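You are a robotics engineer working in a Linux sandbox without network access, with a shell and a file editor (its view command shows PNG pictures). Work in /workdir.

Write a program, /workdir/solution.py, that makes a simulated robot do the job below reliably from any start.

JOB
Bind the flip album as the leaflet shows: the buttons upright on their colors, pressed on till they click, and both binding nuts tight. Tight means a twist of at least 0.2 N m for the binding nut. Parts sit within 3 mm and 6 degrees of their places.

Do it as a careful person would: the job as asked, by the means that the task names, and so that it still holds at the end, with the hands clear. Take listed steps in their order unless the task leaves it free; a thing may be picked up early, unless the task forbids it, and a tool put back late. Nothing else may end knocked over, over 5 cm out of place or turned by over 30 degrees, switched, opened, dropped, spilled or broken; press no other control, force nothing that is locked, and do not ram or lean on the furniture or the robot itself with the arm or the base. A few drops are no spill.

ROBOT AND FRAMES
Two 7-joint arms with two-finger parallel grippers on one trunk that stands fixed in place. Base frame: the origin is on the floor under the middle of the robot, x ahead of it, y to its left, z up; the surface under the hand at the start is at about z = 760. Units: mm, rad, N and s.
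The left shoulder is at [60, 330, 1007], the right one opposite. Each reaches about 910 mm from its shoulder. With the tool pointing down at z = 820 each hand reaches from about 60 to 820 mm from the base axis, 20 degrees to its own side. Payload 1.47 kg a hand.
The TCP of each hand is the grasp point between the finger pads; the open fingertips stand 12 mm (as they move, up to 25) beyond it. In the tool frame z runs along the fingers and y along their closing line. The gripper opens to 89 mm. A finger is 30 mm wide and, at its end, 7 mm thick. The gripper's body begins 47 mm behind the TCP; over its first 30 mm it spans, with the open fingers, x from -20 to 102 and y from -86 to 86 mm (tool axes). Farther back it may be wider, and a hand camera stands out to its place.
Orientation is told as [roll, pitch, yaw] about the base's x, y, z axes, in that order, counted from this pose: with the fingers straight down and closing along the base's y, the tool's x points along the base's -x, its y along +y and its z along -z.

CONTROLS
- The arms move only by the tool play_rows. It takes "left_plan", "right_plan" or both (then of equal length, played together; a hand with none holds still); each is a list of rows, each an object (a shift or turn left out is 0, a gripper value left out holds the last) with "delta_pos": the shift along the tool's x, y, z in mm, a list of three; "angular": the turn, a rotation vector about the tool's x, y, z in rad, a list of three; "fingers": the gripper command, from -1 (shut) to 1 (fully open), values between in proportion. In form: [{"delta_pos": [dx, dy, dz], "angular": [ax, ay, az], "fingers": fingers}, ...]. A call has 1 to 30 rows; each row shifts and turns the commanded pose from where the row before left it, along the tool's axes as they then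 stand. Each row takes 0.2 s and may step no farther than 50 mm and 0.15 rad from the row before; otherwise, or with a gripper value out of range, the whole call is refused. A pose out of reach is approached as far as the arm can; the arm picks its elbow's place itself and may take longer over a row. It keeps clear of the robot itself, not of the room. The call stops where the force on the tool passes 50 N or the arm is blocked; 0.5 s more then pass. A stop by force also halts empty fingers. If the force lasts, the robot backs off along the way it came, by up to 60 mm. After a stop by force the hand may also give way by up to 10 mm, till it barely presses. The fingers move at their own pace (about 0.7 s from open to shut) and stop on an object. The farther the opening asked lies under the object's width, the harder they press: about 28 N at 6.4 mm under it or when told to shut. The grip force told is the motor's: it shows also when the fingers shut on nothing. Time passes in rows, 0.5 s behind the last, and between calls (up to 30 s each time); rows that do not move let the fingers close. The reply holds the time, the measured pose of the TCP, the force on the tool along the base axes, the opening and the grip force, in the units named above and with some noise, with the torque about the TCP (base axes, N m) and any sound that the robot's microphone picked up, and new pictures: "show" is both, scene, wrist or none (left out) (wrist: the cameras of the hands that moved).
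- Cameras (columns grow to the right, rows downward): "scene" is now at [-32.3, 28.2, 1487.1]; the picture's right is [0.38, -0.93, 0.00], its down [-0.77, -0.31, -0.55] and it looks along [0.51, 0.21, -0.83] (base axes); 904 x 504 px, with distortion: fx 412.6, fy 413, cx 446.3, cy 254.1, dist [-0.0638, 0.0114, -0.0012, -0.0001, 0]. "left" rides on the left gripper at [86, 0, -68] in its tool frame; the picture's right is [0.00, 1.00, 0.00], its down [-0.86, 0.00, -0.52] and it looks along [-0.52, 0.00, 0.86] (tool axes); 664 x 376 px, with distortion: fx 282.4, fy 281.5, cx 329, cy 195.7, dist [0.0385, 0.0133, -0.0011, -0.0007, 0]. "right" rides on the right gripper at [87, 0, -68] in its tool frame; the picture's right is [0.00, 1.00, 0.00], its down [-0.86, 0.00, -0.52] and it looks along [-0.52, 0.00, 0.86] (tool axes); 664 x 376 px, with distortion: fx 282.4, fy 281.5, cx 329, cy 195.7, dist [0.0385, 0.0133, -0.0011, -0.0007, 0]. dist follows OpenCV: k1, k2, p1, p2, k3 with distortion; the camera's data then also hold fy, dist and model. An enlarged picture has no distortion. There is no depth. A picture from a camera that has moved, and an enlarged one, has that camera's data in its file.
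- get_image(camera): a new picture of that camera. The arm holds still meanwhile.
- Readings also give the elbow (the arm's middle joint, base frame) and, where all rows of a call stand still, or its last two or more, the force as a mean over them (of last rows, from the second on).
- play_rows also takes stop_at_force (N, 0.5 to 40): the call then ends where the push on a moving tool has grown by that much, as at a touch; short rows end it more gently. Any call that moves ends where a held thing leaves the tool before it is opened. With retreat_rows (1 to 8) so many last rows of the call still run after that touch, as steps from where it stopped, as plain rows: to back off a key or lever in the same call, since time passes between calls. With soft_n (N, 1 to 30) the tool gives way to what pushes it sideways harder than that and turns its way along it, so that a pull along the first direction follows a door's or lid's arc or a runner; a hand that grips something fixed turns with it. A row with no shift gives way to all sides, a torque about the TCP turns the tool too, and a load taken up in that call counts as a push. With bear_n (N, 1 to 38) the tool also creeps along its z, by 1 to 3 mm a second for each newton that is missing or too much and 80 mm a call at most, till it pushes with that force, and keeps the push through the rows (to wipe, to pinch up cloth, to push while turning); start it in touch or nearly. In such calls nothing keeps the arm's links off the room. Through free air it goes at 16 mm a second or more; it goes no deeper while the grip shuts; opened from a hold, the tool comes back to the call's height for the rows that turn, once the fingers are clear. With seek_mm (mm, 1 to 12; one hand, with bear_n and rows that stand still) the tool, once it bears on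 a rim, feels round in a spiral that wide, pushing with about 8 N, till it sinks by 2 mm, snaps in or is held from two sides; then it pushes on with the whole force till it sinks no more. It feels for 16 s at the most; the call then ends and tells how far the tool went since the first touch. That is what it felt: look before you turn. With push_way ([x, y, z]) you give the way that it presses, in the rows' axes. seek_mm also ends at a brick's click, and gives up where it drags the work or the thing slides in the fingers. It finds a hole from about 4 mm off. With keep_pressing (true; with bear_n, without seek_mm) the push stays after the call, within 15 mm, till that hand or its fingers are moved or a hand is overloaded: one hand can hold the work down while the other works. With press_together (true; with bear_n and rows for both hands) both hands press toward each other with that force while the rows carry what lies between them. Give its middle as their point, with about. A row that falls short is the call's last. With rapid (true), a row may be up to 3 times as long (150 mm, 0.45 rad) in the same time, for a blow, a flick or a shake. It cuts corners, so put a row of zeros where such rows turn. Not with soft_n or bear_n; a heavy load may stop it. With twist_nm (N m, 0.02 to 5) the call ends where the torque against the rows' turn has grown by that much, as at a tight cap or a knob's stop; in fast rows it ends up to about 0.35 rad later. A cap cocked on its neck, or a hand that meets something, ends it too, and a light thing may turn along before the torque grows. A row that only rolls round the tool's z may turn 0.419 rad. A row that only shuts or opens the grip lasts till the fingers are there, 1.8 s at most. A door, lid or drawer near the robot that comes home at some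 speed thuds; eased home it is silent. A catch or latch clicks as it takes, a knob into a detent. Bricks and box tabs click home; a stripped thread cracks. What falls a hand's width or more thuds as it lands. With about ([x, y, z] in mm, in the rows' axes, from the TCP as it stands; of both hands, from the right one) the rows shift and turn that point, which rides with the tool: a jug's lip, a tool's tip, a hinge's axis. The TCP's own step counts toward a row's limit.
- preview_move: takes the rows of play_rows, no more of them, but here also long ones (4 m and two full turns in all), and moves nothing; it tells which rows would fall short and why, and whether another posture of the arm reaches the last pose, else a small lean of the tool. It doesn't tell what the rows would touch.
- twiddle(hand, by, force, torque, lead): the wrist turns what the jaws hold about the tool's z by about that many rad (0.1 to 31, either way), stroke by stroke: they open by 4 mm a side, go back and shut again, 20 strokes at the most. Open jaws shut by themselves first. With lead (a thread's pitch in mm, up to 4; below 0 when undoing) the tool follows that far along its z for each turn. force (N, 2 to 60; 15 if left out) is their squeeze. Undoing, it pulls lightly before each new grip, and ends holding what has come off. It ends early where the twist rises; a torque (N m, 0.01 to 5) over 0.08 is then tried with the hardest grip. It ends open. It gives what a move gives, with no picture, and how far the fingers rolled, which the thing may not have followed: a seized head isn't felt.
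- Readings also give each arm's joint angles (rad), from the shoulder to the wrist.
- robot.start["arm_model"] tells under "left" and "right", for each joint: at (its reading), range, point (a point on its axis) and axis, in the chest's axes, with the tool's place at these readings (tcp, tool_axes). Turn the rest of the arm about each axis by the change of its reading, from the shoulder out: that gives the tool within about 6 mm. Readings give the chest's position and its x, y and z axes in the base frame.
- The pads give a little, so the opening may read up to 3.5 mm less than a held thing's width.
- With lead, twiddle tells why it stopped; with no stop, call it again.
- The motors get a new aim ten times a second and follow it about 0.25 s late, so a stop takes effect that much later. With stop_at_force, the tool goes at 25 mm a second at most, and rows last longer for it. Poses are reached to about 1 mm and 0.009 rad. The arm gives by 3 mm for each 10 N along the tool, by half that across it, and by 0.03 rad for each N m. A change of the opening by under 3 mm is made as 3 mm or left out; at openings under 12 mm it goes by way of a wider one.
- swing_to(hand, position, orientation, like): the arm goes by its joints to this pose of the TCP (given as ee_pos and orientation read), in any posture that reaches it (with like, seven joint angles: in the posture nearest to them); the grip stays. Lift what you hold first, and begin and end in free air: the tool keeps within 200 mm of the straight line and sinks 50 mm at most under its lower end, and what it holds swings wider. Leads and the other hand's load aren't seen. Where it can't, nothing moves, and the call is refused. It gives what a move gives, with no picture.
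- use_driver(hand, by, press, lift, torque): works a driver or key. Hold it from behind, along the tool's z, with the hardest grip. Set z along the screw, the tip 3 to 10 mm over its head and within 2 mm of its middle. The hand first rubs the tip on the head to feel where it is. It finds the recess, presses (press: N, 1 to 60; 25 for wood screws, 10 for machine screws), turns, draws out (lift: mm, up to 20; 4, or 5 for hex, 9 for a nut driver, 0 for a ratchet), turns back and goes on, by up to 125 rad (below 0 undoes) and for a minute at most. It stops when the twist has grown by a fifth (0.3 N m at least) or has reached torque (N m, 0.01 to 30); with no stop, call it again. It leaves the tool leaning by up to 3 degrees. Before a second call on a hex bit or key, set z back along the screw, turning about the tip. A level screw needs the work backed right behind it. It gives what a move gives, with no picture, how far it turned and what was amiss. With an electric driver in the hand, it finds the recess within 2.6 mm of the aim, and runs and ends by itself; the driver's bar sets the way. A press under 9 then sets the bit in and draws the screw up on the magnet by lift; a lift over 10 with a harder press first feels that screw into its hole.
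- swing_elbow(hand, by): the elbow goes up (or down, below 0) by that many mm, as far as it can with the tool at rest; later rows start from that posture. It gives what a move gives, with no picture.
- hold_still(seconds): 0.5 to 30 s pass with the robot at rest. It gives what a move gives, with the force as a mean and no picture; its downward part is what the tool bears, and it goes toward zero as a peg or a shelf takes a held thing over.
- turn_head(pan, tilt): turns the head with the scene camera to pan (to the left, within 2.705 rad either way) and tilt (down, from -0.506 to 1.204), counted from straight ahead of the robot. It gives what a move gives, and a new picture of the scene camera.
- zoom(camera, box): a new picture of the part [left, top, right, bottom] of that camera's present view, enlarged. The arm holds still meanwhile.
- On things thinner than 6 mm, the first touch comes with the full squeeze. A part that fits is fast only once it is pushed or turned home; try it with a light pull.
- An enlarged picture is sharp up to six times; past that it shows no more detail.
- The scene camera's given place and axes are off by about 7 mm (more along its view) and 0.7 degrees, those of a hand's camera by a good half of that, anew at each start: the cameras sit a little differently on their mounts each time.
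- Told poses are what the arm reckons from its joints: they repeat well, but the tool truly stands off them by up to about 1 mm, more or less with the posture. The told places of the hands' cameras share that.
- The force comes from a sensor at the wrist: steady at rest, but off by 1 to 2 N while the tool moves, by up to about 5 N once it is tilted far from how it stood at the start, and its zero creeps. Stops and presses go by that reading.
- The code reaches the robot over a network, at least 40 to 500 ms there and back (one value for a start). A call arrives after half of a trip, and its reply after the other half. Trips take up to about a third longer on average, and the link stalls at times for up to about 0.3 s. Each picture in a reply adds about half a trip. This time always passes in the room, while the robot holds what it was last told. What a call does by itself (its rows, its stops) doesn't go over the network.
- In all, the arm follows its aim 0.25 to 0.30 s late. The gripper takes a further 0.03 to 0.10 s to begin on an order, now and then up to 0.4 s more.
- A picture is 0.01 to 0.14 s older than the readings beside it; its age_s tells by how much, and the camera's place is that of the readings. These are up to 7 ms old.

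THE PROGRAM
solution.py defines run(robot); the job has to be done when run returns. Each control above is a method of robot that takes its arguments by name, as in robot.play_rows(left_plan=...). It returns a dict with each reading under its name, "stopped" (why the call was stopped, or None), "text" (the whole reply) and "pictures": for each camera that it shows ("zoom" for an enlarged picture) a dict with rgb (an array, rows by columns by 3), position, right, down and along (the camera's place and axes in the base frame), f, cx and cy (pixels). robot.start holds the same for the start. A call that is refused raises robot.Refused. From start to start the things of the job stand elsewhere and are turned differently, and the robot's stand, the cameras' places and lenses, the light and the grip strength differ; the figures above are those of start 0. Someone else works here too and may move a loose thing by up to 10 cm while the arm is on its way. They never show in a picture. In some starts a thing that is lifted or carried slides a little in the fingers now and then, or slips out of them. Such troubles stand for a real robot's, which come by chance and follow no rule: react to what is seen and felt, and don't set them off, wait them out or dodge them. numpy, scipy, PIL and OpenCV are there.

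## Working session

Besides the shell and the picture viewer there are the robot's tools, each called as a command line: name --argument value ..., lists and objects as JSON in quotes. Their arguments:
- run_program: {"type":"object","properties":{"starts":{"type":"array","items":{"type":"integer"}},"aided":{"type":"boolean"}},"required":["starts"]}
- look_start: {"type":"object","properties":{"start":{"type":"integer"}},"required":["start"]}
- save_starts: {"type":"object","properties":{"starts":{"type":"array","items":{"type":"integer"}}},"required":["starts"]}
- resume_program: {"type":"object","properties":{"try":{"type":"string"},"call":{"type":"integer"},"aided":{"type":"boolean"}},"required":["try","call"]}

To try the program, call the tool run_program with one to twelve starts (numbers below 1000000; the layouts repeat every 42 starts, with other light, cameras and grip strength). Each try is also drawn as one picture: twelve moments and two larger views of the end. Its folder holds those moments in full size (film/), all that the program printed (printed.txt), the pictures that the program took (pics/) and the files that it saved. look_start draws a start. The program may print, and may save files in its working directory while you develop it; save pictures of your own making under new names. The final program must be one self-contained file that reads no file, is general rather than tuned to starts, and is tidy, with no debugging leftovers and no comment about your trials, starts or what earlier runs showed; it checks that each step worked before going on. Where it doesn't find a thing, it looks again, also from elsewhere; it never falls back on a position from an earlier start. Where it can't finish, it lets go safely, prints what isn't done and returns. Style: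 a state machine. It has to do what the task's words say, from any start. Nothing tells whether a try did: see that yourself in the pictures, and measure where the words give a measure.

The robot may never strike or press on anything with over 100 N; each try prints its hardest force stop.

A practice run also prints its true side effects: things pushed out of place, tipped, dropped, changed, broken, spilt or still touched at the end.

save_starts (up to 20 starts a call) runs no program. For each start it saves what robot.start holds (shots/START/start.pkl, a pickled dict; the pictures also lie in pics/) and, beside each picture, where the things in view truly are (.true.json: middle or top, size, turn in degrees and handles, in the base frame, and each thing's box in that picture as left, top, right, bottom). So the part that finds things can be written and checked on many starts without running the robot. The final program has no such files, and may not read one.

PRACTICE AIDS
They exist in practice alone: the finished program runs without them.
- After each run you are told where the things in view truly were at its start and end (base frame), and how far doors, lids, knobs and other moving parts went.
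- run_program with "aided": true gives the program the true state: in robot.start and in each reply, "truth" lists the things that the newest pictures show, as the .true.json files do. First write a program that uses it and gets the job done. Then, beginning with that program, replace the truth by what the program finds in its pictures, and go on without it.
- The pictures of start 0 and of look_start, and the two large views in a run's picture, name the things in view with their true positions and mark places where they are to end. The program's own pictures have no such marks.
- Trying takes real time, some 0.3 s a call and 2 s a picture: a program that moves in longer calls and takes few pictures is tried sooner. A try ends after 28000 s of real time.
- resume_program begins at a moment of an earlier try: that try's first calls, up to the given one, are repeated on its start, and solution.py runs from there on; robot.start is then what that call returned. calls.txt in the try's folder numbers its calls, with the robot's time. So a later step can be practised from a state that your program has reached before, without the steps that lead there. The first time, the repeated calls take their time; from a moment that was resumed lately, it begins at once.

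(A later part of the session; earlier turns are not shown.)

run_program --starts '[0,1,2,3,5,6,7,9,11,12,13,17]' --aided true

```text
start 0: the program ran to its end; ended at 128 s after 87 calls; force stops 0; side effects: none; picture: runs/015_start0/film.png
truly, at the start (base frame, mm): spacer strip middle [387.0, -140.0, 778.0], turned -90.0 degrees; green album page middle [423.0, 345.0, 779.0], turned -90.0 degrees; spacer strip middle [431.0, -140.0, 778.0], turned -90.0 degrees; cream album page middle [527.0, 500.0, 779.0], turned -90.0 degrees; spacer strip middle [475.0, -140.0, 778.0], turned -90.0 degrees; purple album page middle [423.0, 15.0, 779.0], turned -90.0 degrees; spacer strip middle [519.0, -140.0, 778.0], turned -90.0 degrees; orange album page middle [423.0, 500.0, 779.0], turned -90.0 degrees; spacer strip middle [563.0, -140.0, 778.0], turned -90.0 degrees; album front cover middle [527.0, 345.0, 778.0], turned -90.0 degrees; washer middle [395.0, 210.0, 776.0], turned -90.0 degrees; washer middle [395.0, 150.0, 776.0], turned -90.0 degrees; pumpkin button middle [354.0, 18.0, 769.0], turned -111.0 degrees; ghost button middle [606.0, 75.0, 765.0], turned 5.0 degrees; cat button middle [552.0, -6.0, 771.0], turned 70.0 degrees; bat button middle [584.0, 306.0, 771.0], turned 86.0 degrees
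truly, at the end (base frame, mm): spacer strip middle [387.0, -140.0, 778.0], turned -90.0 degrees; green album page middle [423.0, 345.0, 779.0], turned -90.0 degrees; spacer strip middle [431.0, -140.0, 778.0], turned -90.0 degrees; cream album page middle [527.0, 500.0, 779.0], turned -90.0 degrees; spacer strip middle [475.0, -140.0, 778.0], turned -90.0 degrees; purple album page middle [423.0, 15.0, 779.0], turned -90.0 degrees; spacer strip middle [519.0, -140.0, 778.0], turned -90.0 degrees; orange album page middle [423.0, 500.0, 779.0], turned -90.0 degrees; spacer strip middle [563.0, -140.0, 778.0], turned -90.0 degrees; album front cover middle [527.0, 345.0, 778.0], turned -90.0 degrees; washer middle [395.0, 210.0, 776.0], turned -90.0 degrees; washer middle [395.0, 150.0, 776.0], turned -90.0 degrees; pumpkin button middle [354.0, 18.0, 769.0], turned -111.0 degrees; ghost button middle [606.0, 75.0, 765.0], turned 5.0 degrees; cat button middle [552.0, -6.0, 771.0], turned 70.0 degrees; bat button middle [584.0, 306.0, 771.0], turned 86.0 degrees
left parked -1.9987502650462323 -1.742 [-54.0, 354.0, 1281.2]
right parked 1.999151307099642 1.597 [-71.1, -402.1, 1264.0]
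10 candidates
cal left None 0.8519362820923784 [3.18327538 3.14654283 0.63267197]
left (None, None) [ 0.1 -0.3 -0.3] cam [-0.73  0.34  0.46] roll -1.01 -0.97 1252.0
left (None, None) [-0.3 -0.2 -0.4] cam [0.38 0.7  0.27] roll -2.57 -2.442 1231.1
left (None, None) [0.5 0.2 0. ] cam [0.04 0.54 0.33] roll -0.79 -0.817 1303.0
left (None, None) [0.6 0.1 0.7] cam [ 0.17  0.31 -0.28] roll -2.36 -2.356 1299.0
left (None, None) [-0.9  0.1  0.3] cam [-0.09  0.21 -0.35] roll -1.14 -1.122 1222.0
left (None, None) [ 0.4 -0.1  0.5] cam [0.53 0.48 0.33] roll -2.7 -2.58 1195.1
left (None, None) [ 0.1 -0.4  0. ] cam [-0.4   0.44  1.13] roll -1.17 -1.145 1230.1
left (None, None) [ 0.3  0.1 -0.1] cam [0.08 0.64 0.23] roll -1.95 -1.897 1218.0
left (None, None) [ 0.4 -1.3 -0.1] cam [-0.34  0.53 -0.01] roll -1.16 -1.14 1242.9
left (None, None) [-0.3 -0.4  0.9] cam [0.03 0.88 0.62] roll -1.95 -1.89 1232.0
left (None, None) [ 0.3 -0.5  0.1] cam [-0.82  0.34  0.33] roll -1.24 -1.225 1284.1
left (None, None) [-0.1  0.   0.6] cam [-0.3   0.61  0.  ] roll -2.02 -1.99 1277.9
left (None, None) [-0.3  0.  -0.6] cam [-0.1   0.01  0.36] roll -1.27 -1.269 1299.8
left (None, None) [-0.3 -0.4 -0.7] cam [-0.07 -0.24  0.31] roll 0.36 0.356 1301.9
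left (None, None) [-0.5  0.2  0. ] cam [-0.2   0.27  0.53] roll -1.42 -1.414 1293.9
left (None, None) [-0.5  0.3 -0.2] cam [-0.06 -0.53  0.41] roll 0.21 0.213 1297.0
left (None, None) [-0.2  0.3  0.1] cam [-0.19 -0.21  0.24] roll -1.45 -1.442 1290.2
left (None, None) [-0.1 -0.  -0.2] cam [ 0.83 -0.17  0.6 ] roll 2.55 2.505 1283.9
left (None, None) [ 0.4  0.2 -0.4] cam [-0.23  0.03  0.23] roll -1.49 -1.257 1281.2
left (None, None) [-0.3  0.   0.1] cam [-0.11 -0.72  0.15] roll 0.15 0.194 1281.1
left (None, None) [ 1.7  0.1 -0.1] cam [-0.94  0.3   0.17] roll -1.56 -1.656 1276.1
left (None, None) [-0.6  0.2  0.6] cam [ 0.18 -0.55  0.12] roll 2.43 2.203 1262.0
[594.8, 289.7, 885.4] [-0.004, -0.005, -0.787]
   [594.8, 289.7, 885.4] [594.33 289.93 885.33]
[594.8, 289.7, 885.3] [-0.004, -0.005, -0.787]
   [594.8, 289.7, 885.3] [594.33 289.93 885.33]
[594.9, 289.7, 885.4] [-0.004, -0.005, -0.787]
   [594.9, 289.7, 885.4] [594.33 289.93 885.33]

start 1: the program ran to its end; ended at 132 s after 99 calls; force stops 0; side effects: none; picture: runs/015_start1/film.png
truly, at the start (base frame, mm): spacer strip middle [387.0, -140.0, 778.0], turned -90.0 degrees; green album page middle [423.0, 345.0, 779.0], turned -90.0 degrees; spacer strip middle [431.0, -140.0, 778.0], turned -90.0 degrees; cream album page middle [527.0, 500.0, 779.0], turned -90.0 degrees; spacer strip middle [475.0, -140.0, 778.0], turned -90.0 degrees; purple album page middle [423.0, 15.0, 779.0], turned -90.0 degrees; spacer strip middle [519.0, -140.0, 778.0], turned -90.0 degrees; orange album page middle [423.0, 500.0, 779.0], turned -90.0 degrees; spacer strip middle [563.0, -140.0, 778.0], turned -90.0 degrees; album front cover middle [527.0, 345.0, 778.0], turned -90.0 degrees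; washer middle [395.0, 210.0, 776.0], turned -90.0 degrees; washer middle [395.0, 150.0, 776.0], turned -90.0 degrees; pumpkin button middle [508.0, 73.0, 771.0], turned 131.0 degrees; ghost button middle [582.0, -20.0, 771.0], turned 95.0 degrees; cat button middle [601.0, 102.0, 768.0], turned 57.0 degrees; bat button middle [593.0, 43.0, 770.0], turned -15.0 degrees
truly, at the end (base frame, mm): spacer strip middle [387.0, -140.0, 778.0], turned -90.0 degrees; green album page middle [423.0, 345.0, 779.0], turned -90.0 degrees; spacer strip middle [431.0, -140.0, 778.0], turned -90.0 degrees; cream album page middle [527.0, 500.0, 779.0], turned -90.0 degrees; spacer strip middle [475.0, -140.0, 778.0], turned -90.0 degrees; purple album page middle [423.0, 15.0, 779.0], turned -90.0 degrees; spacer strip middle [519.0, -140.0, 778.0], turned -90.0 degrees; orange album page middle [423.0, 500.0, 779.0], turned -90.0 degrees; spacer strip middle [563.0, -140.0, 778.0], turned -90.0 degrees; album front cover middle [527.0, 345.0, 778.0], turned -90.0 degrees; washer middle [395.0, 210.0, 776.0], turned -90.0 degrees; washer middle [395.0, 150.0, 776.0], turned -90.0 degrees; pumpkin button middle [508.0, 73.0, 771.0], turned 131.0 degrees; ghost button middle [582.0, -20.0, 771.0], turned 95.0 degrees; cat button middle [601.0, 102.0, 768.0], turned 57.0 degrees; bat button middle [593.0, 43.0, 770.0], turned -15.0 degrees
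4.2]
12 candidates
cal left None 0.8406252427534624 [-1.3233427   4.12829927 -0.32341242]
left (None, None) [-0.4 -0.3 -0.6] cam [-0.45  0.31 -0.04] roll -1.01 -0.974 1222.0
left (None, None) [ 0.7 -0.1  0.8] cam [ 0.48  0.51 -0.11] roll -2.57 -2.445 1194.9
left (None, None) [ 0.5  0.4 -0.4] cam [-0.09  0.23 -0.15] roll -0.97 -0.929 1254.9
left (None, None) [ 0.2 -0.1  0. ] cam [0.3  0.55 0.18] roll -2.54 -2.421 1235.0
left (None, None) [-0.4 -0.1  0.2] cam [-0.07  0.32  0.01] roll -0.99 -0.951 1264.1
left (None, None) [-0.3 -0.1  0.4] cam [-0.13  0.62 -0.17] roll -2.54 -2.431 1246.9
left (None, None) [ 0.2 -0.7  0.5] cam [-0.16  0.74  0.02] roll -1.11 -1.077 1239.9
left (None, None) [-0.1  0.1 -0.1] cam [0.14 0.16 0.26] roll -2.66 -2.553 1219.1
left (None, None) [ 0.7 -0.1  0.7] cam [-0.23  0.06 -0.28] roll -1.13 -1.11 1219.1
left (None, None) [0.7 0.2 1. ] cam [0.46 0.29 0.08] roll -2.68 -2.566 1194.1
left (None, None) [ 0.1 -0.8 -0.6] cam [-0.21  0.41  0.19] roll -1.16 -1.133 1225.0
left (None, None) [-0.2 -0.6 -0.5] cam [0.18 0.74 0.15] roll -1.95 -1.89 1213.0
left (None, None) [0.6 0.3 0.4] cam [-0.31  0.59 -0.45] roll -1.08 -1.07 1282.2
left (None, None) [0.7 0.  0.1] cam [0.08 0.36 0.13] roll -2.64 -2.562 1270.9
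left (None, None) [-0.4 -0.   0.2] cam [-0.35  0.04 -0.27] roll -1.2 -1.189 1253.1
left (None, None) [-0.3 -0.3  0.1] cam [0.02 0.48 0.05] roll -1.99 -1.936 1242.0
left (None, None) [-0.4 -0.  -0.2] cam [-0.14  0.05 -0.12] roll -1.24 -1.23 1284.1
left (None, None) [ 0.7 -0.4  1. ] cam [ 0.2   0.68 -0.31] roll -2.02 -1.993 1278.1
left (None, None) [0.2 0.1 0. ] cam [-0.37  0.5  -0.41] roll -1.27 -1.274 1300.0
left (None, None) [ 0.   0.  -0.2] cam [-0.27 -0.25  0.06] roll 0.36 0.36 1302.0
left (None, None) [-0.6 -0.2 -0.4] cam [-0.3   0.39  0.21] roll -1.41 -1.403 1283.0
left (None, None) [-0.5 -0.7  0.2] cam [ 0.46  0.14 -0.14] roll 2.57 2.503 1274.0
left (None, None) [-0.  -0.3 -0.3] cam [-0.15  0.23  0.07] roll -1.41 -1.405 1289.1
left (None, None) [0.  0.1 0.1] cam [ 0.43  0.18 -0.2 ] roll 2.58 2.548 1281.9
left (None, None) [ 0.3 -0.1  0.1] cam [-0.11  0.19 -0.07] roll -1.43 -1.407 1275.8
left (None, None) [-0.4  0.6  0.2] cam [0.14 0.4  0.32] roll 2.55 2.482 1268.1
[591.2, 223.7, 885.7] [0.0, -0.004, -0.787]
   [591.2, 223.7, 885.7] [591.08 224.22 885.52]
[591.2, 223.7, 885.7] [0.0, -0.004, -0.787]
   [591.2, 223.7, 885.7] [591.17 224.22 885.61]
[591.2, 223.7, 885.7] [0.0, -0.004, -0.787]
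   [591.2, 223.7, 885.7] [591.18 224.22 885.62]

start 2: the program ran to its end; ended at 130 s after 81 calls; force stops 0; side effects: none; picture: runs/015_start2/film.png
truly, at the start (base frame, mm): spacer strip middle [387.0, -240.0, 778.0], turned -90.0 degrees; green album page middle [423.0, 245.0, 779.0], turned -90.0 degrees; spacer strip middle [431.0, -240.0, 778.0], turned -90.0 degrees; cream album page middle [527.0, 400.0, 779.0], turned -90.0 degrees; spacer strip middle [475.0, -240.0, 778.0], turned -90.0 degrees; purple album page middle [423.0, -85.0, 779.0], turned -90.0 degrees; spacer strip middle [519.0, -240.0, 778.0], turned -90.0 degrees; orange album page middle [423.0, 400.0, 779.0], turned -90.0 degrees; spacer strip middle [563.0, -240.0, 778.0], turned -90.0 degrees; album front cover middle [527.0, 245.0, 778.0], turned -90.0 degrees; washer middle [395.0, 110.0, 776.0], turned -90.0 degrees; washer middle [395.0, 50.0, 776.0], turned -90.0 degrees; pumpkin button middle [609.0, -39.0, 765.0], turned -71.0 degrees; ghost button middle [355.0, 55.0, 769.0], turned 27.0 degrees; cat button middle [517.0, -64.0, 771.0], turned 171.0 degrees; bat button middle [595.0, 204.0, 769.0], turned 8.0 degrees
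truly, at the end (base frame, mm): spacer strip middle [387.0, -240.0, 778.0], turned -90.0 degrees; green album page middle [423.0, 245.0, 779.0], turned -90.0 degrees; spacer strip middle [431.0, -240.0, 778.0], turned -90.0 degrees; cream album page middle [527.0, 400.0, 779.0], turned -90.0 degrees; spacer strip middle [475.0, -240.0, 778.0], turned -90.0 degrees; purple album page middle [423.0, -85.0, 779.0], turned -90.0 degrees; spacer strip middle [519.0, -240.0, 778.0], turned -90.0 degrees; orange album page middle [423.0, 400.0, 779.0], turned -90.0 degrees; spacer strip middle [563.0, -240.0, 778.0], turned -90.0 degrees; album front cover middle [527.0, 245.0, 778.0], turned -90.0 degrees; washer middle [395.0, 110.0, 776.0], turned -90.0 degrees; washer middle [395.0, 50.0, 776.0], turned -90.0 degrees; pumpkin button middle [609.0, -39.0, 765.0], turned -71.0 degrees; ghost button middle [355.0, 55.0, 769.0], turned 27.0 degrees; cat button middle [517.0, -64.0, 771.0], turned 171.0 degrees; bat button middle [595.0, 204.0, 769.0], turned 8.0 degrees
left parked -2.0018213250718677 -1.669 [-64.0, 380.2, 1273.1]
right parked -1.9990665610850282 -1.871 [22.0, -245.1, 1289.9]
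9 candidates
cal left None 0.847444669238468 [-2.23247827 -0.16561935 -3.07002081]
left (None, None) [-0.4  0.2  0.4] cam [ 0.45 -0.12 -0.1 ] roll -0.88 -0.866 1245.0
left (None, None) [-0.2 -0.7 -0.3] cam [-0.01  0.36  0.46] roll -2.45 -2.342 1223.1
left (None, None) [ 0.  -0.1 -0.7] cam [-0.26 -0.26  0.89] roll -1.0 -1.002 1205.0
left (None, None) [-0.3 -0.   0.2] cam [-0.   -0.15 -0.31] roll -2.56 -2.466 1170.9
left (None, None) [-0.2  0.1  0.3] cam [ 0.23 -0.46 -0.11] roll -0.98 -0.991 1250.0
left (None, None) [-0.2  0.1  0.3] cam [-0.16  0.32  0.29] roll -2.54 -2.445 1230.0
left (None, None) [-0.2  0.1  0.6] cam [ 0.32 -0.11  0.02] roll -0.9 -0.902 1301.9
left (None, None) [-0.2 -0.1 -0.7] cam [-0.1  -0.11  0.23] roll -2.47 -2.456 1297.0
left (None, None) [-0.   0.1  0. ] cam [ 0.56 -0.28 -0.21] roll -0.86 -0.904 1303.9
left (None, None) [ 0.1 -0.6 -0.2] cam [-0.27 -0.13 -0.19] roll -2.42 -2.438 1303.1
left (None, None) [-0.2  0.1 -0.2] cam [ 0.3  -0.48  0.01] roll -1.07 -1.058 1292.0
left (None, None) [-0.3 -0.4 -0.2] cam [-0.36  0.02 -0.01] roll -2.62 -2.594 1284.0
left (None, None) [-0.4 -0.2  0. ] cam [ 0.83  0.15 -0.26] roll -1.18 -1.194 1251.0
left (None, None) [-0.3  0.4 -0.2] cam [0.27 0.17 0.01] roll -1.96 -1.957 1243.1
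left (None, None) [-0.1 -0.2  0.1] cam [ 0.82  0.29 -0.27] roll -1.19 -1.208 1244.0
left (None, None) [ 0.7 -0.6  0.1] cam [-0.51  0.35 -0.15] roll -1.97 -1.958 1233.9
left (None, None) [ 0.3 -0.5  0.3] cam [ 0.44 -0.26 -0.12] roll -1.05 -1.051 1305.1
left (None, None) [0.1 0.2 0.2] cam [-0.05 -0.18 -0.01] roll -2.6 -2.597 1303.0
left (None, None) [0.2 0.6 0.8] cam [ 0.36 -1.04 -0.65] roll -1.37 -1.442 1267.1
left (None, None) [0.3 0.  0.1] cam [-0.38  0.12  0.07] roll 2.61 2.412 1250.0
[605.8, 189.8, 886.1] [0.0, 0.002, -0.791]
   [605.8, 189.8, 886.1] [606.06 189.81 885.94]
[605.7, 189.8, 886.1] [0.0, 0.002, -0.791]
   [605.7, 189.8, 886.1] [606.06 189.81 885.94]
[605.7, 189.8, 886.1] [0.0, 0.002, -0.791]
   [605.7, 189.8, 886.1] [606.06 189.81 885.94]

start 3: the program ran to its end; ended at 137 s after 87 calls; force stops 0; side effects: none; picture: runs/015_start3/film.png
truly, at the start (base frame, mm): spacer strip middle [337.0, -90.0, 778.0], turned -90.0 degrees; green album page middle [373.0, 395.0, 779.0], turned -90.0 degrees; spacer strip middle [381.0, -90.0, 778.0], turned -90.0 degrees; cream album page middle [477.0, 550.0, 779.0], turned -90.0 degrees; spacer strip middle [425.0, -90.0, 778.0], turned -90.0 degrees; purple album page middle [373.0, 65.0, 779.0], turned -90.0 degrees; spacer strip middle [469.0, -90.0, 778.0], turned -90.0 degrees; orange album page middle [373.0, 550.0, 779.0], turned -90.0 degrees; spacer strip middle [513.0, -90.0, 778.0], turned -90.0 degrees; album front cover middle [477.0, 395.0, 778.0], turned -90.0 degrees; washer middle [345.0, 260.0, 776.0], turned -90.0 degrees; washer middle [345.0, 200.0, 776.0], turned -90.0 degrees; pumpkin button middle [467.0, 93.0, 771.0], turned -131.0 degrees; ghost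 button middle [543.0, 88.0, 770.0], turned 115.0 degrees; cat button middle [547.0, 250.0, 768.0], turned -12.0 degrees; bat button middle [505.0, 271.0, 771.0], turned 57.0 degrees
truly, at the end (base frame, mm): spacer strip middle [337.0, -90.0, 778.0], turned -90.0 degrees; green album page middle [373.0, 395.0, 779.0], turned -90.0 degrees; spacer strip middle [381.0, -90.0, 778.0], turned -90.0 degrees; cream album page middle [477.0, 550.0, 779.0], turned -90.0 degrees; spacer strip middle [425.0, -90.0, 778.0], turned -90.0 degrees; purple album page middle [373.0, 65.0, 779.0], turned -90.0 degrees; spacer strip middle [469.0, -90.0, 778.0], turned -90.0 degrees; orange album page middle [373.0, 550.0, 779.0], turned -90.0 degrees; spacer strip middle [513.0, -90.0, 778.0], turned -90.0 degrees; album front cover middle [477.0, 395.0, 778.0], turned -90.0 degrees; washer middle [345.0, 260.0, 776.0], turned -90.0 degrees; washer middle [345.0, 200.0, 776.0], turned -90.0 degrees; pumpkin button middle [467.0, 93.0, 771.0], turned -131.0 degrees; ghost button middle [543.0, 88.0, 770.0], turned 115.0 degrees; cat button middle [547.0, 250.0, 768.0], turned -12.0 degrees; bat button middle [505.0, 271.0, 771.0], turned 57.0 degrees
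left parked -2.0015508244202183 -1.379 [-82.0, 479.1, 1222.0]
right parked 1.9988901788407887 1.791 [-45.0, -338.9, 1284.9]
10 candidates
cal left None 0.8344572809816316 [ 0.68042029  2.30538376 -0.10255431]
left (None, None) [-0.1  0.2 -0.1] cam [ 0.5   0.39 -0.09] roll -1.14 -1.361 1265.0
left (None, None) [ 0.1 -0.5 -0.6] cam [0.98 0.1  1.07] roll -2.69 -2.864 1256.1
left (None, None) [ 0.1 -0.  -0.2] cam [-0.32  0.66 -0.03] roll -1.08 -1.136 1295.0
left (None, None) [0.5 0.1 0.4] cam [0.7  0.13 0.28] roll -2.63 -2.744 1286.9
left (None, None) [ 0.3 -0.2  0.2] cam [-1.29  0.63  0.25] roll -1.17 -1.436 1247.0
left (None, None) [-0.5 -0.1 -0.3] cam [0.58 0.47 1.32] roll -1.96 -2.196 1241.1
left (None, None) [-0.4 -0.6  0.5] cam [0.29 0.79 0.42] roll -1.21 -1.492 1249.0
left (None, None) [-0.8  0.2  0.8] cam [0.38 0.89 0.74] roll -2.0 -2.253 1243.9
left (None, None) [-0.4  0.2  0.1] cam [ 0.72 -0.04  0.3 ] roll -1.3 -1.267 1301.1
left (None, None) [-0.2 -0.3 -0.2] cam [-0.56 -0.05 -0.01] roll 0.33 0.417 1302.0
left (None, None) [-0.5 -0.2 -0.3] cam [0.29 1.38 0.51] roll -1.35 -0.956 1281.0
left (None, None) [-0.4  0.1 -0.4] cam [-0.16 -0.07 -0.07] roll 0.28 0.517 1296.0
left (None, None) [ 0.4 -0.3 -0.1] cam [0.66 0.95 0.49] roll -1.4 -1.597 1289.9
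left (None, None) [0.  0.2 0.4] cam [ 0.52 -0.81  0.49] roll 2.59 1.871 1163.1
left (None, None) [ 0.6 -0.   0.1] cam [-0.2   0.86  0.34] roll -1.42 -1.168 1280.8
left (None, None) [-0.1 -0.1  0.2] cam [ 0.25 -0.12 -0.14] roll 2.57 2.822 1276.0
left (None, None) [-0.8 -0.2  0.2] cam [-0.51  0.51  0.17] roll -1.45 -0.761 1171.9
left (None, None) [-0.6  0.6  0.4] cam [-0.07 -0.85  0.12] roll 2.54 2.231 1265.0
left (None, None) [-0.3 -0.4 -0.1] cam [0.72 0.14 0.01] roll -1.47 -1.491 1299.0
left (None, None) [ 0.2 -0.3  0.3] cam [ 0.53 -0.41  0.34] roll 2.53 2.473 1294.9
left (None, None) [ 0.1 -0.2  0.2] cam [0.18 0.68 0.17] roll -1.69 -1.925 1277.0
left (None, None) [0.  0.5 0.9] cam [ 0.74 -0.08  0.65] roll 2.31 1.66 1180.1
[565.8, 356.4, 885.2] [-0.005, -0.002, -0.782]
   [565.8, 356.4, 885.2] [565.06 356.77 884.97]
[565.8, 356.4, 885.2] [-0.005, -0.002, -0.782]
   [565.8, 356.4, 885.2] [565.05 356.67 884.96]
[565.8, 356.4, 885.2] [-0.005, -0.002, -0.782]
   [565.8, 356.4, 885.2] [565.05 356.67 884.96]

start 5: the program ran to its end; ended at 100 s after 64 calls; force stops 0; side effects: none; picture: runs/015_start5/film.png
truly, at the start (base frame, mm): spacer strip middle [537.0, -240.0, 778.0], turned -90.0 degrees; green album page middle [573.0, 245.0, 779.0], turned -90.0 degrees; spacer strip middle [581.0, -240.0, 778.0], turned -90.0 degrees; cream album page middle [677.0, 400.0, 779.0], turned -90.0 degrees; spacer strip middle [625.0, -240.0, 778.0], turned -90.0 degrees; purple album page middle [573.0, -85.0, 779.0], turned -90.0 degrees; spacer strip middle [669.0, -240.0, 778.0], turned -90.0 degrees; orange album page middle [573.0, 400.0, 779.0], turned -90.0 degrees; spacer strip middle [713.0, -240.0, 778.0], turned -90.0 degrees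; album front cover middle [677.0, 245.0, 778.0], turned -90.0 degrees; washer middle [545.0, 110.0, 776.0], turned -90.0 degrees; washer middle [545.0, 50.0, 776.0], turned -90.0 degrees; pumpkin button middle [503.0, -193.0, 768.0], turned -24.0 degrees; ghost button middle [725.0, 3.0, 771.0], turned 40.0 degrees; cat button middle [632.0, -36.0, 771.0], turned -51.0 degrees; bat button middle [755.0, -300.0, 765.0], turned -137.0 degrees
truly, at the end (base frame, mm): spacer strip middle [537.0, -240.0, 778.0], turned -90.0 degrees; green album page middle [573.0, 245.0, 779.0], turned -90.0 degrees; spacer strip middle [581.0, -240.0, 778.0], turned -90.0 degrees; cream album page middle [677.0, 400.0, 779.0], turned -90.0 degrees; spacer strip middle [625.0, -240.0, 778.0], turned -90.0 degrees; purple album page middle [573.0, -85.0, 779.0], turned -90.0 degrees; spacer strip middle [669.0, -240.0, 778.0], turned -90.0 degrees; orange album page middle [573.0, 400.0, 779.0], turned -90.0 degrees; spacer strip middle [713.0, -240.0, 778.0], turned -90.0 degrees; album front cover middle [677.0, 245.0, 778.0], turned -90.0 degrees; washer middle [545.0, 110.0, 776.0], turned -90.0 degrees; washer middle [545.0, 50.0, 776.0], turned -90.0 degrees; pumpkin button middle [503.0, -193.0, 768.0], turned -24.0 degrees; ghost button middle [725.0, 3.0, 771.0], turned 40.0 degrees; cat button middle [632.0, -36.0, 771.0], turned -51.0 degrees; bat button middle [755.0, -300.0, 765.0], turned -137.0 degrees
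left parked 1.999513162040104 1.873 [22.1, 244.1, 1288.8]
right parked 1.9993870527607085 1.515 [-78.2, -430.9, 1251.1]
11 candidates
cal right None 0.782738025371845 [-0.11148036  1.48546013  2.20665319]
right (None, None) [-1.1 -0.3 -1.2] cam [1.18 0.06 1.01] roll -1.65 -1.358 1122.0
right (None, None) [-0.3  0.2 -1.3] cam [-0.03 -0.21 -0.04] roll 1.55 1.719 1147.9
cal left None 0.8381257168082303 [1.15867715 3.30415788 6.75560213]
left (None, None) [-0.1 -0.4  0.7] cam [ 0.04 -0.48  0.02] roll -0.72 -0.497 1167.0
left (None, None) [-0.1 -0.1  0. ] cam [ 0.5  -0.14  0.07] roll 0.89 1.025 1173.2
no reach [722.720638   -86.89800681 772.        ]
right (None, None) [-0.6  0.5 -0.1] cam [ 0.66 -0.65 -0.37] roll 1.24 1.363 1152.9
right (None, None) [ 0.4 -0.2  0.1] cam [-0.27  0.18 -0.09] roll 1.23 1.368 1154.1
no reach [774.33170712 -56.68664928 772.        ]
left (None, None) [0.5 0.4 0.1] cam [ 0.03 -0.39 -0.26] roll -1.02 -1.023 1180.9
left (None, None) [ 0.6 -0.2 -0.2] cam [-0.53  0.08 -0.27] roll -2.59 -2.496 1140.0
no reach [775.59051368 -28.99290488 772.        ]
no reach [727.75586426   2.47725922 772.        ]
no reach [731.53228395  45.27668238 772.        ]
no reach [722.720638    59.12355458 772.        ]
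no reach [741.60273646  60.38236115 772.        ]
left (None, None) [-0.3 -0.2 -0.3] cam [ 0.33 -0.65  0.08] roll -1.18 -1.185 1229.9
left (None, None) [-0.1  0.3 -0.5] cam [ 0.3  -0.13  0.13] roll 0.43 0.344 1235.9
[604.9, 79.8, 886.5] [0.003, 0.0, -3.141]
   [604.9, 79.8, 886.5] [605.2   79.82 886.27]
[604.9, 79.8, 886.5] [0.003, 0.0, -3.141]
   [604.9, 79.8, 886.5] [605.2   79.82 886.37]
[604.9, 79.8, 886.5] [0.003, 0.0, -3.141]
   [604.9, 79.8, 886.5] [605.2   79.82 886.37]

start 6: the program ran to its end; ended at 142 s after 101 calls; force stops 0; side effects: none; picture: runs/015_start6/film.png
truly, at the start (base frame, mm): spacer strip middle [437.0, -140.0, 778.0], turned -90.0 degrees; green album page middle [473.0, 345.0, 779.0], turned -90.0 degrees; spacer strip middle [481.0, -140.0, 778.0], turned -90.0 degrees; cream album page middle [577.0, 500.0, 779.0], turned -90.0 degrees; spacer strip middle [525.0, -140.0, 778.0], turned -90.0 degrees; purple album page middle [473.0, 15.0, 779.0], turned -90.0 degrees; spacer strip middle [569.0, -140.0, 778.0], turned -90.0 degrees; orange album page middle [473.0, 500.0, 779.0], turned -90.0 degrees; spacer strip middle [613.0, -140.0, 778.0], turned -90.0 degrees; album front cover middle [577.0, 345.0, 778.0], turned -90.0 degrees; washer middle [445.0, 210.0, 776.0], turned -90.0 degrees; washer middle [445.0, 150.0, 776.0], turned -90.0 degrees; pumpkin button middle [570.0, -3.0, 771.0], turned -147.0 degrees; ghost button middle [523.0, -229.0, 769.0], turned 67.0 degrees; cat button middle [419.0, -52.0, 771.0], turned -81.0 degrees; bat button middle [531.0, 100.0, 771.0], turned 104.0 degrees
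truly, at the end (base frame, mm): spacer strip middle [437.0, -140.0, 778.0], turned -90.0 degrees; green album page middle [473.0, 345.0, 779.0], turned -90.0 degrees; spacer strip middle [481.0, -140.0, 778.0], turned -90.0 degrees; cream album page middle [577.0, 500.0, 779.0], turned -90.0 degrees; spacer strip middle [525.0, -140.0, 778.0], turned -90.0 degrees; purple album page middle [473.0, 15.0, 779.0], turned -90.0 degrees; spacer strip middle [569.0, -140.0, 778.0], turned -90.0 degrees; orange album page middle [473.0, 500.0, 779.0], turned -90.0 degrees; spacer strip middle [613.0, -140.0, 778.0], turned -90.0 degrees; album front cover middle [577.0, 345.0, 778.0], turned -90.0 degrees; washer middle [445.0, 210.0, 776.0], turned -90.0 degrees; washer middle [445.0, 150.0, 776.0], turned -90.0 degrees; pumpkin button middle [570.0, -3.0, 771.0], turned -147.0 degrees; ghost button middle [523.0, -229.0, 769.0], turned 67.0 degrees; cat button middle [419.0, -52.0, 771.0], turned -81.0 degrees; bat button middle [531.0, 100.0, 771.0], turned 104.0 degrees
, 411.1, 1260.0]
right parked 2.0000691654260585 1.449 [-82.0, -454.1, 1237.0]
11 candidates
cal right None 0.7762667070611258 [-3.62778434 -1.26141762 -6.09833861]
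right (None, None) [-0.6  1.  -0.3] cam [ 0.12 -0.51 -0.31] roll -1.83 -1.665 1288.0
right (None, None) [ 0.5 -0.2 -0.1] cam [-0.15  0.29  0.03] roll -0.23 -0.182 1297.0
cal left None 0.8476084311177411 [ 3.73997677 -3.20135442  3.3032798 ]
left (None, None) [-0.  -0.3  0.2] cam [-0.23 -0.5   0.12] roll -0.78 -0.827 1282.1
left (None, None) [-0.7  0.1 -0.6] cam [-0.46  0.38  0.19] roll -2.35 -2.347 1271.1
left (None, None) [-0.3  0.3  0.5] cam [-0.66 -0.3   0.68] roll -0.99 -1.108 1190.0
left (None, None) [-0.  -0.4  0.5] cam [-0.49  0.17  0.01] roll -2.55 -2.553 1158.2
left (None, None) [0.7 1.  0.1] cam [-0.6  -0.72  0.33] roll -0.98 -1.1 1205.9
left (None, None) [ 0.4  0.1 -0.2] cam [-0.59  0.55  0.5 ] roll -2.54 -2.546 1180.1
left (None, None) [ 0.3 -0.4 -0.2] cam [ 0.01 -0.59  0.07] roll -1.02 -1.124 1243.8
left (None, None) [-0.1 -0.4  0.7] cam [-0.64  0.39 -0.02] roll -2.58 -2.597 1227.1
left (None, None) [-0.5 -0.2  0.6] cam [ 0.11 -0.36 -0.46] roll -1.17 -1.286 1171.9
left (None, None) [-0.6  0.1 -0.1] cam [-0.17 -0.02  1.08] roll -1.95 -2.018 1151.9
left (None, None) [0.3 0.2 0.9] cam [-0.38 -0.45 -0.25] roll -1.2 -1.319 1181.1
left (None, None) [-0.3 -0.  -0.4] cam [-0.53 -0.13  0.19] roll -1.98 -2.044 1166.0
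left (None, None) [ 0.1 -1.1 -0.5] cam [-0.05 -0.21 -0.02] roll -1.15 -1.229 1279.0
left (None, None) [-0.6  0.4  0.3] cam [ 0.37 -0.1   0.26] roll 0.47 0.358 1282.1
left (None, None) [-0.6 -0.4 -0.4] cam [-0.02  0.05  0.41] roll -1.27 -1.389 1260.0
left (None, None) [-0.1 -0.3 -0.7] cam [-0.29  0.57  0.8 ] roll -2.05 -2.133 1254.1
left (None, None) [0.3 0.7 0.8] cam [-0.14 -0.44 -0.02] roll -1.3 -1.344 1289.9
left (None, None) [-0.2 -0.2  0.6] cam [ 0.52 -0.74  0.12] roll 0.32 0.267 1293.0
left (None, None) [ 0.7 -0.7  0.6] cam [ 0.05 -0.74 -0.47] roll -1.81 -1.995 1233.0
left (None, None) [-0.1  0.2  0.3] cam [0.01 0.38 0.15] roll 2.17 1.717 1181.1
left (None, None) [ 0.7 -0.1  0.2] cam [-0.06 -1.09  0.47] roll -1.82 -2.014 1218.0
left (None, None) [-0.6  0.2  0.8] cam [0.46 0.34 0.27] roll 2.17 1.716 1162.9
[669.1, 446.3, 885.4] [0.001, 0.0, -0.787]
   [669.1, 446.3, 885.4] [669.37 446.87 885.17]
[669.1, 446.3, 885.4] [0.001, 0.0, -0.787]
   [669.1, 446.3, 885.4] [669.48 446.78 885.17]
[669.1, 446.3, 885.4] [0.001, 0.0, -0.787]
   [669.1, 446.3, 885.4] [669.47 446.77 885.17]

start 7: the program ran to its end; ended at 142 s after 87 calls; force stops 0; side effects: none; picture: runs/015_start7/film.png
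truly, at the start (base frame, mm): spacer strip middle [487.0, -340.0, 778.0], turned -90.0 degrees; green album page middle [523.0, 145.0, 779.0], turned -90.0 degrees; spacer strip middle [531.0, -340.0, 778.0], turned -90.0 degrees; cream album page middle [627.0, 300.0, 779.0], turned -90.0 degrees; spacer strip middle [575.0, -340.0, 778.0], turned -90.0 degrees; purple album page middle [523.0, -185.0, 779.0], turned -90.0 degrees; spacer strip middle [619.0, -340.0, 778.0], turned -90.0 degrees; orange album page middle [523.0, 300.0, 779.0], turned -90.0 degrees; spacer strip middle [663.0, -340.0, 778.0], turned -90.0 degrees; album front cover middle [627.0, 145.0, 778.0], turned -90.0 degrees; washer middle [495.0, 10.0, 776.0], turned -90.0 degrees; washer middle [495.0, -50.0, 776.0], turned -90.0 degrees; pumpkin button middle [694.0, -181.0, 770.0], turned 145.0 degrees; ghost button middle [457.0, -162.0, 770.0], turned 45.0 degrees; cat button middle [585.0, -212.0, 771.0], turned 28.0 degrees; bat button middle [694.0, -109.0, 770.0], turned -102.0 degrees
truly, at the end (base frame, mm): spacer strip middle [487.0, -340.0, 778.0], turned -90.0 degrees; green album page middle [523.0, 145.0, 779.0], turned -90.0 degrees; spacer strip middle [531.0, -340.0, 778.0], turned -90.0 degrees; cream album page middle [627.0, 300.0, 779.0], turned -90.0 degrees; spacer strip middle [575.0, -340.0, 778.0], turned -90.0 degrees; purple album page middle [523.0, -185.0, 779.0], turned -90.0 degrees; spacer strip middle [619.0, -340.0, 778.0], turned -90.0 degrees; orange album page middle [523.0, 300.0, 779.0], turned -90.0 degrees; spacer strip middle [663.0, -340.0, 778.0], turned -90.0 degrees; album front cover middle [627.0, 145.0, 778.0], turned -90.0 degrees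; washer middle [495.0, 10.0, 776.0], turned -90.0 degrees; washer middle [495.0, -50.0, 776.0], turned -90.0 degrees; pumpkin button middle [694.0, -181.0, 770.0], turned 145.0 degrees; ghost button middle [457.0, -162.0, 770.0], turned 45.0 degrees; cat button middle [585.0, -212.0, 771.0], turned 28.0 degrees; bat button middle [694.0, -109.0, 770.0], turned -102.0 degrees
left parked -2.0023391804190123 -1.676 [-62.9, 378.1, 1274.2]
right parked 1.9984612814152243 1.447 [-81.9, -454.1, 1236.9]
10 candidates
cal right None 0.7390854575417258 [ 5.35479434  0.98500802 -7.49686863]
right (None, None) [-0.4  0.8 -0.9] cam [-0.35 -0.21 -0.14] roll -1.83 -1.288 1202.9
right (None, None) [ 0.  -0.3 -0.8] cam [-0.06 -0.17  0.11] roll -0.24 0.134 1254.0
right (None, None) [ 0.3 -0.1  0.6] cam [-0.18 -0.13 -0.07] roll -1.83 -1.433 1141.0
right (None, None) [-0.4 -0.6  0.3] cam [-0.04  0.83 -0.78] roll 2.15 2.339 1178.2
cal left None 0.8471526512732872 [4.88324473 2.3924942  2.14147728]
left (None, None) [ 0.1 -0.1  0.3] cam [-0.06 -0.25  0.13] roll -0.7 -0.682 1226.0
left (None, None) [-0.4  0.4 -0.4] cam [0.43 0.15 0.47] roll -2.27 -2.155 1201.1
right (None, None) [-0.2 -0.1 -0.1] cam [-0.23  0.34  0.89] roll 1.34 1.494 1148.9
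right (None, None) [-0.1 -0.1 -0.9] cam [ 0.23 -0.06  0.51] roll 1.34 1.491 1149.1
right (None, None) [-0.6  0.5 -0.3] cam [ 0.55 -0.02  0.9 ] roll -1.94 -1.621 1133.9
right (None, None) [-0.7 -0.6  0.1] cam [ 0.21  0.76 -0.73] roll 2.04 2.171 1160.1
left (None, None) [-0.4  0.5 -0.5] cam [-0.06  0.56  0.02] roll -1.0 -0.901 1228.0
left (None, None) [ 0.3 -0.6  0.4] cam [ 0.47 -0.29  0.19] roll -2.56 -2.367 1197.1
no reach [687.42284218  -4.99442459 772.        ]
no reach [703.78605097   5.07524236 772.        ]
left (None, None) [-0.3 -0.5 -0.1] cam [0.35 0.51 1.04] roll -1.13 -1.068 1134.0
left (None, None) [-0.1 -0.2  0.3] cam [0.17 0.45 1.09] roll -1.13 -1.065 1138.0
left (None, None) [0.6 0.2 0. ] cam [0.96 0.51 0.71] roll -1.61 -1.543 1213.0
left (None, None) [ 0.2  1.2 -0.9] cam [ 0.86 -0.94  1.34] roll 2.37 2.213 1196.1
left (None, None) [-0.2  0.1 -0.6] cam [0.36 0.34 0.78] roll -1.61 -1.538 1195.0
left (None, None) [ 1.1 -0.1  0.6] cam [ 0.03 -0.23 -0.63] roll 2.36 2.206 1175.0
[723.6, 323.8, 886.0] [-0.002, 0.0, -0.787]
   [723.6, 323.8, 886.0] [723.06 323.77 886.06]
[723.6, 323.8, 885.9] [-0.002, 0.0, -0.787]
   [723.6, 323.8, 885.9] [723.06 323.76 885.96]
[723.6, 323.8, 885.9] [-0.002, 0.0, -0.787]
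   [723.6, 323.8, 885.9] [723.06 323.77 885.95]

start 9: the program ran to its end; ended at 148 s after 87 calls; force stops 0; side effects: none; picture: runs/015_start9/film.png
truly, at the start (base frame, mm): spacer strip middle [337.0, -140.0, 778.0], turned -90.0 degrees; green album page middle [373.0, 345.0, 779.0], turned -90.0 degrees; spacer strip middle [381.0, -140.0, 778.0], turned -90.0 degrees; cream album page middle [477.0, 500.0, 779.0], turned -90.0 degrees; spacer strip middle [425.0, -140.0, 778.0], turned -90.0 degrees; purple album page middle [373.0, 15.0, 779.0], turned -90.0 degrees; spacer strip middle [469.0, -140.0, 778.0], turned -90.0 degrees; orange album page middle [373.0, 500.0, 779.0], turned -90.0 degrees; spacer strip middle [513.0, -140.0, 778.0], turned -90.0 degrees; album front cover middle [477.0, 345.0, 778.0], turned -90.0 degrees; washer middle [345.0, 210.0, 776.0], turned -90.0 degrees; washer middle [345.0, 150.0, 776.0], turned -90.0 degrees; pumpkin button middle [558.0, 35.0, 765.0], turned 62.0 degrees; ghost button middle [552.0, 223.0, 765.0], turned -33.0 degrees; cat button middle [488.0, 121.0, 771.0], turned 103.0 degrees; bat button middle [535.0, -38.0, 771.0], turned -3.0 degrees
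truly, at the end (base frame, mm): spacer strip middle [337.0, -140.0, 778.0], turned -90.0 degrees; green album page middle [373.0, 345.0, 779.0], turned -90.0 degrees; spacer strip middle [381.0, -140.0, 778.0], turned -90.0 degrees; cream album page middle [477.0, 500.0, 779.0], turned -90.0 degrees; spacer strip middle [425.0, -140.0, 778.0], turned -90.0 degrees; purple album page middle [373.0, 15.0, 779.0], turned -90.0 degrees; spacer strip middle [469.0, -140.0, 778.0], turned -90.0 degrees; orange album page middle [373.0, 500.0, 779.0], turned -90.0 degrees; spacer strip middle [513.0, -140.0, 778.0], turned -90.0 degrees; album front cover middle [477.0, 345.0, 778.0], turned -90.0 degrees; washer middle [345.0, 210.0, 776.0], turned -90.0 degrees; washer middle [345.0, 150.0, 776.0], turned -90.0 degrees; pumpkin button middle [558.0, 35.0, 765.0], turned 62.0 degrees; ghost button middle [552.0, 223.0, 765.0], turned -33.0 degrees; cat button middle [488.0, 121.0, 771.0], turned 103.0 degrees; bat button middle [535.0, -38.0, 771.0], turned -3.0 degrees
left parked -1.9980707924813546 -1.553 [-74.0, 417.9, 1258.0]
right parked 2.0008271093718335 1.449 [-81.3, -455.0, 1236.9]
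10 candidates
cal left None 0.8348435894433027 [-1.80913083 -4.30735257 -4.01484332]
left (None, None) [ 0.   0.1 -0.9] cam [0.37 0.14 0.55] roll -0.94 -1.011 1246.0
left (None, None) [ 0.2  0.1 -0.9] cam [-0.27 -0.43  1.2 ] roll -2.5 -2.489 1228.9
left (None, None) [ 0.1 -0.  -0.1] cam [ 0.81 -0.09  0.3 ] roll -1.06 -1.127 1259.0
left (None, None) [0.5 0.2 0.6] cam [-0.17 -0.6   0.04] roll -2.62 -2.637 1244.0
left (None, None) [-0.1 -0.2  0.1] cam [ 0.12 -0.2   0.48] roll -1.08 -1.171 1250.1
left (None, None) [-0.2 -0.7  0.2] cam [-0.19  0.02  0.41] roll -2.64 -2.66 1234.0
left (None, None) [ 0.4 -0.2  0.1] cam [0.51 0.67 0.65] roll -1.13 -1.222 1253.9
left (None, None) [-0.7  0.1  0.3] cam [ 0.24 -0.42  0.16] roll -2.68 -2.721 1239.0
left (None, None) [-0.   0.   0.1] cam [0.68 0.06 0.16] roll -0.94 -0.915 1302.0
left (None, None) [0.7 0.3 0.2] cam [-0.01 -0.58  0.08] roll -2.5 -2.435 1304.0
left (None, None) [-0.1 -0.6 -0.6] cam [0.61 0.3  0.54] roll -1.15 -1.178 1294.0
left (None, None) [ 0.5 -0.  -0.6] cam [ 0.2  -0.26  0.6 ] roll -2.7 -2.74 1287.1
left (None, None) [ 0.1  0.6 -0.2] cam [ 0.84 -0.44  0.66] roll -1.2 -1.213 1297.0
left (None, None) [ 0.2 -0.1  0. ] cam [0.3  0.59 0.03] roll 0.43 0.424 1299.0
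left (None, None) [ 0.   0.5 -0.5] cam [ 0.79 -0.16  0.8 ] roll -1.23 -1.148 1303.8
left (None, None) [-0.4  0.6 -0.3] cam [0.18 0.67 0.1 ] roll 0.41 0.457 1304.1
left (None, None) [-0.2 -0.8 -0.5] cam [0.92 0.38 0.69] roll -1.38 -1.477 1283.8
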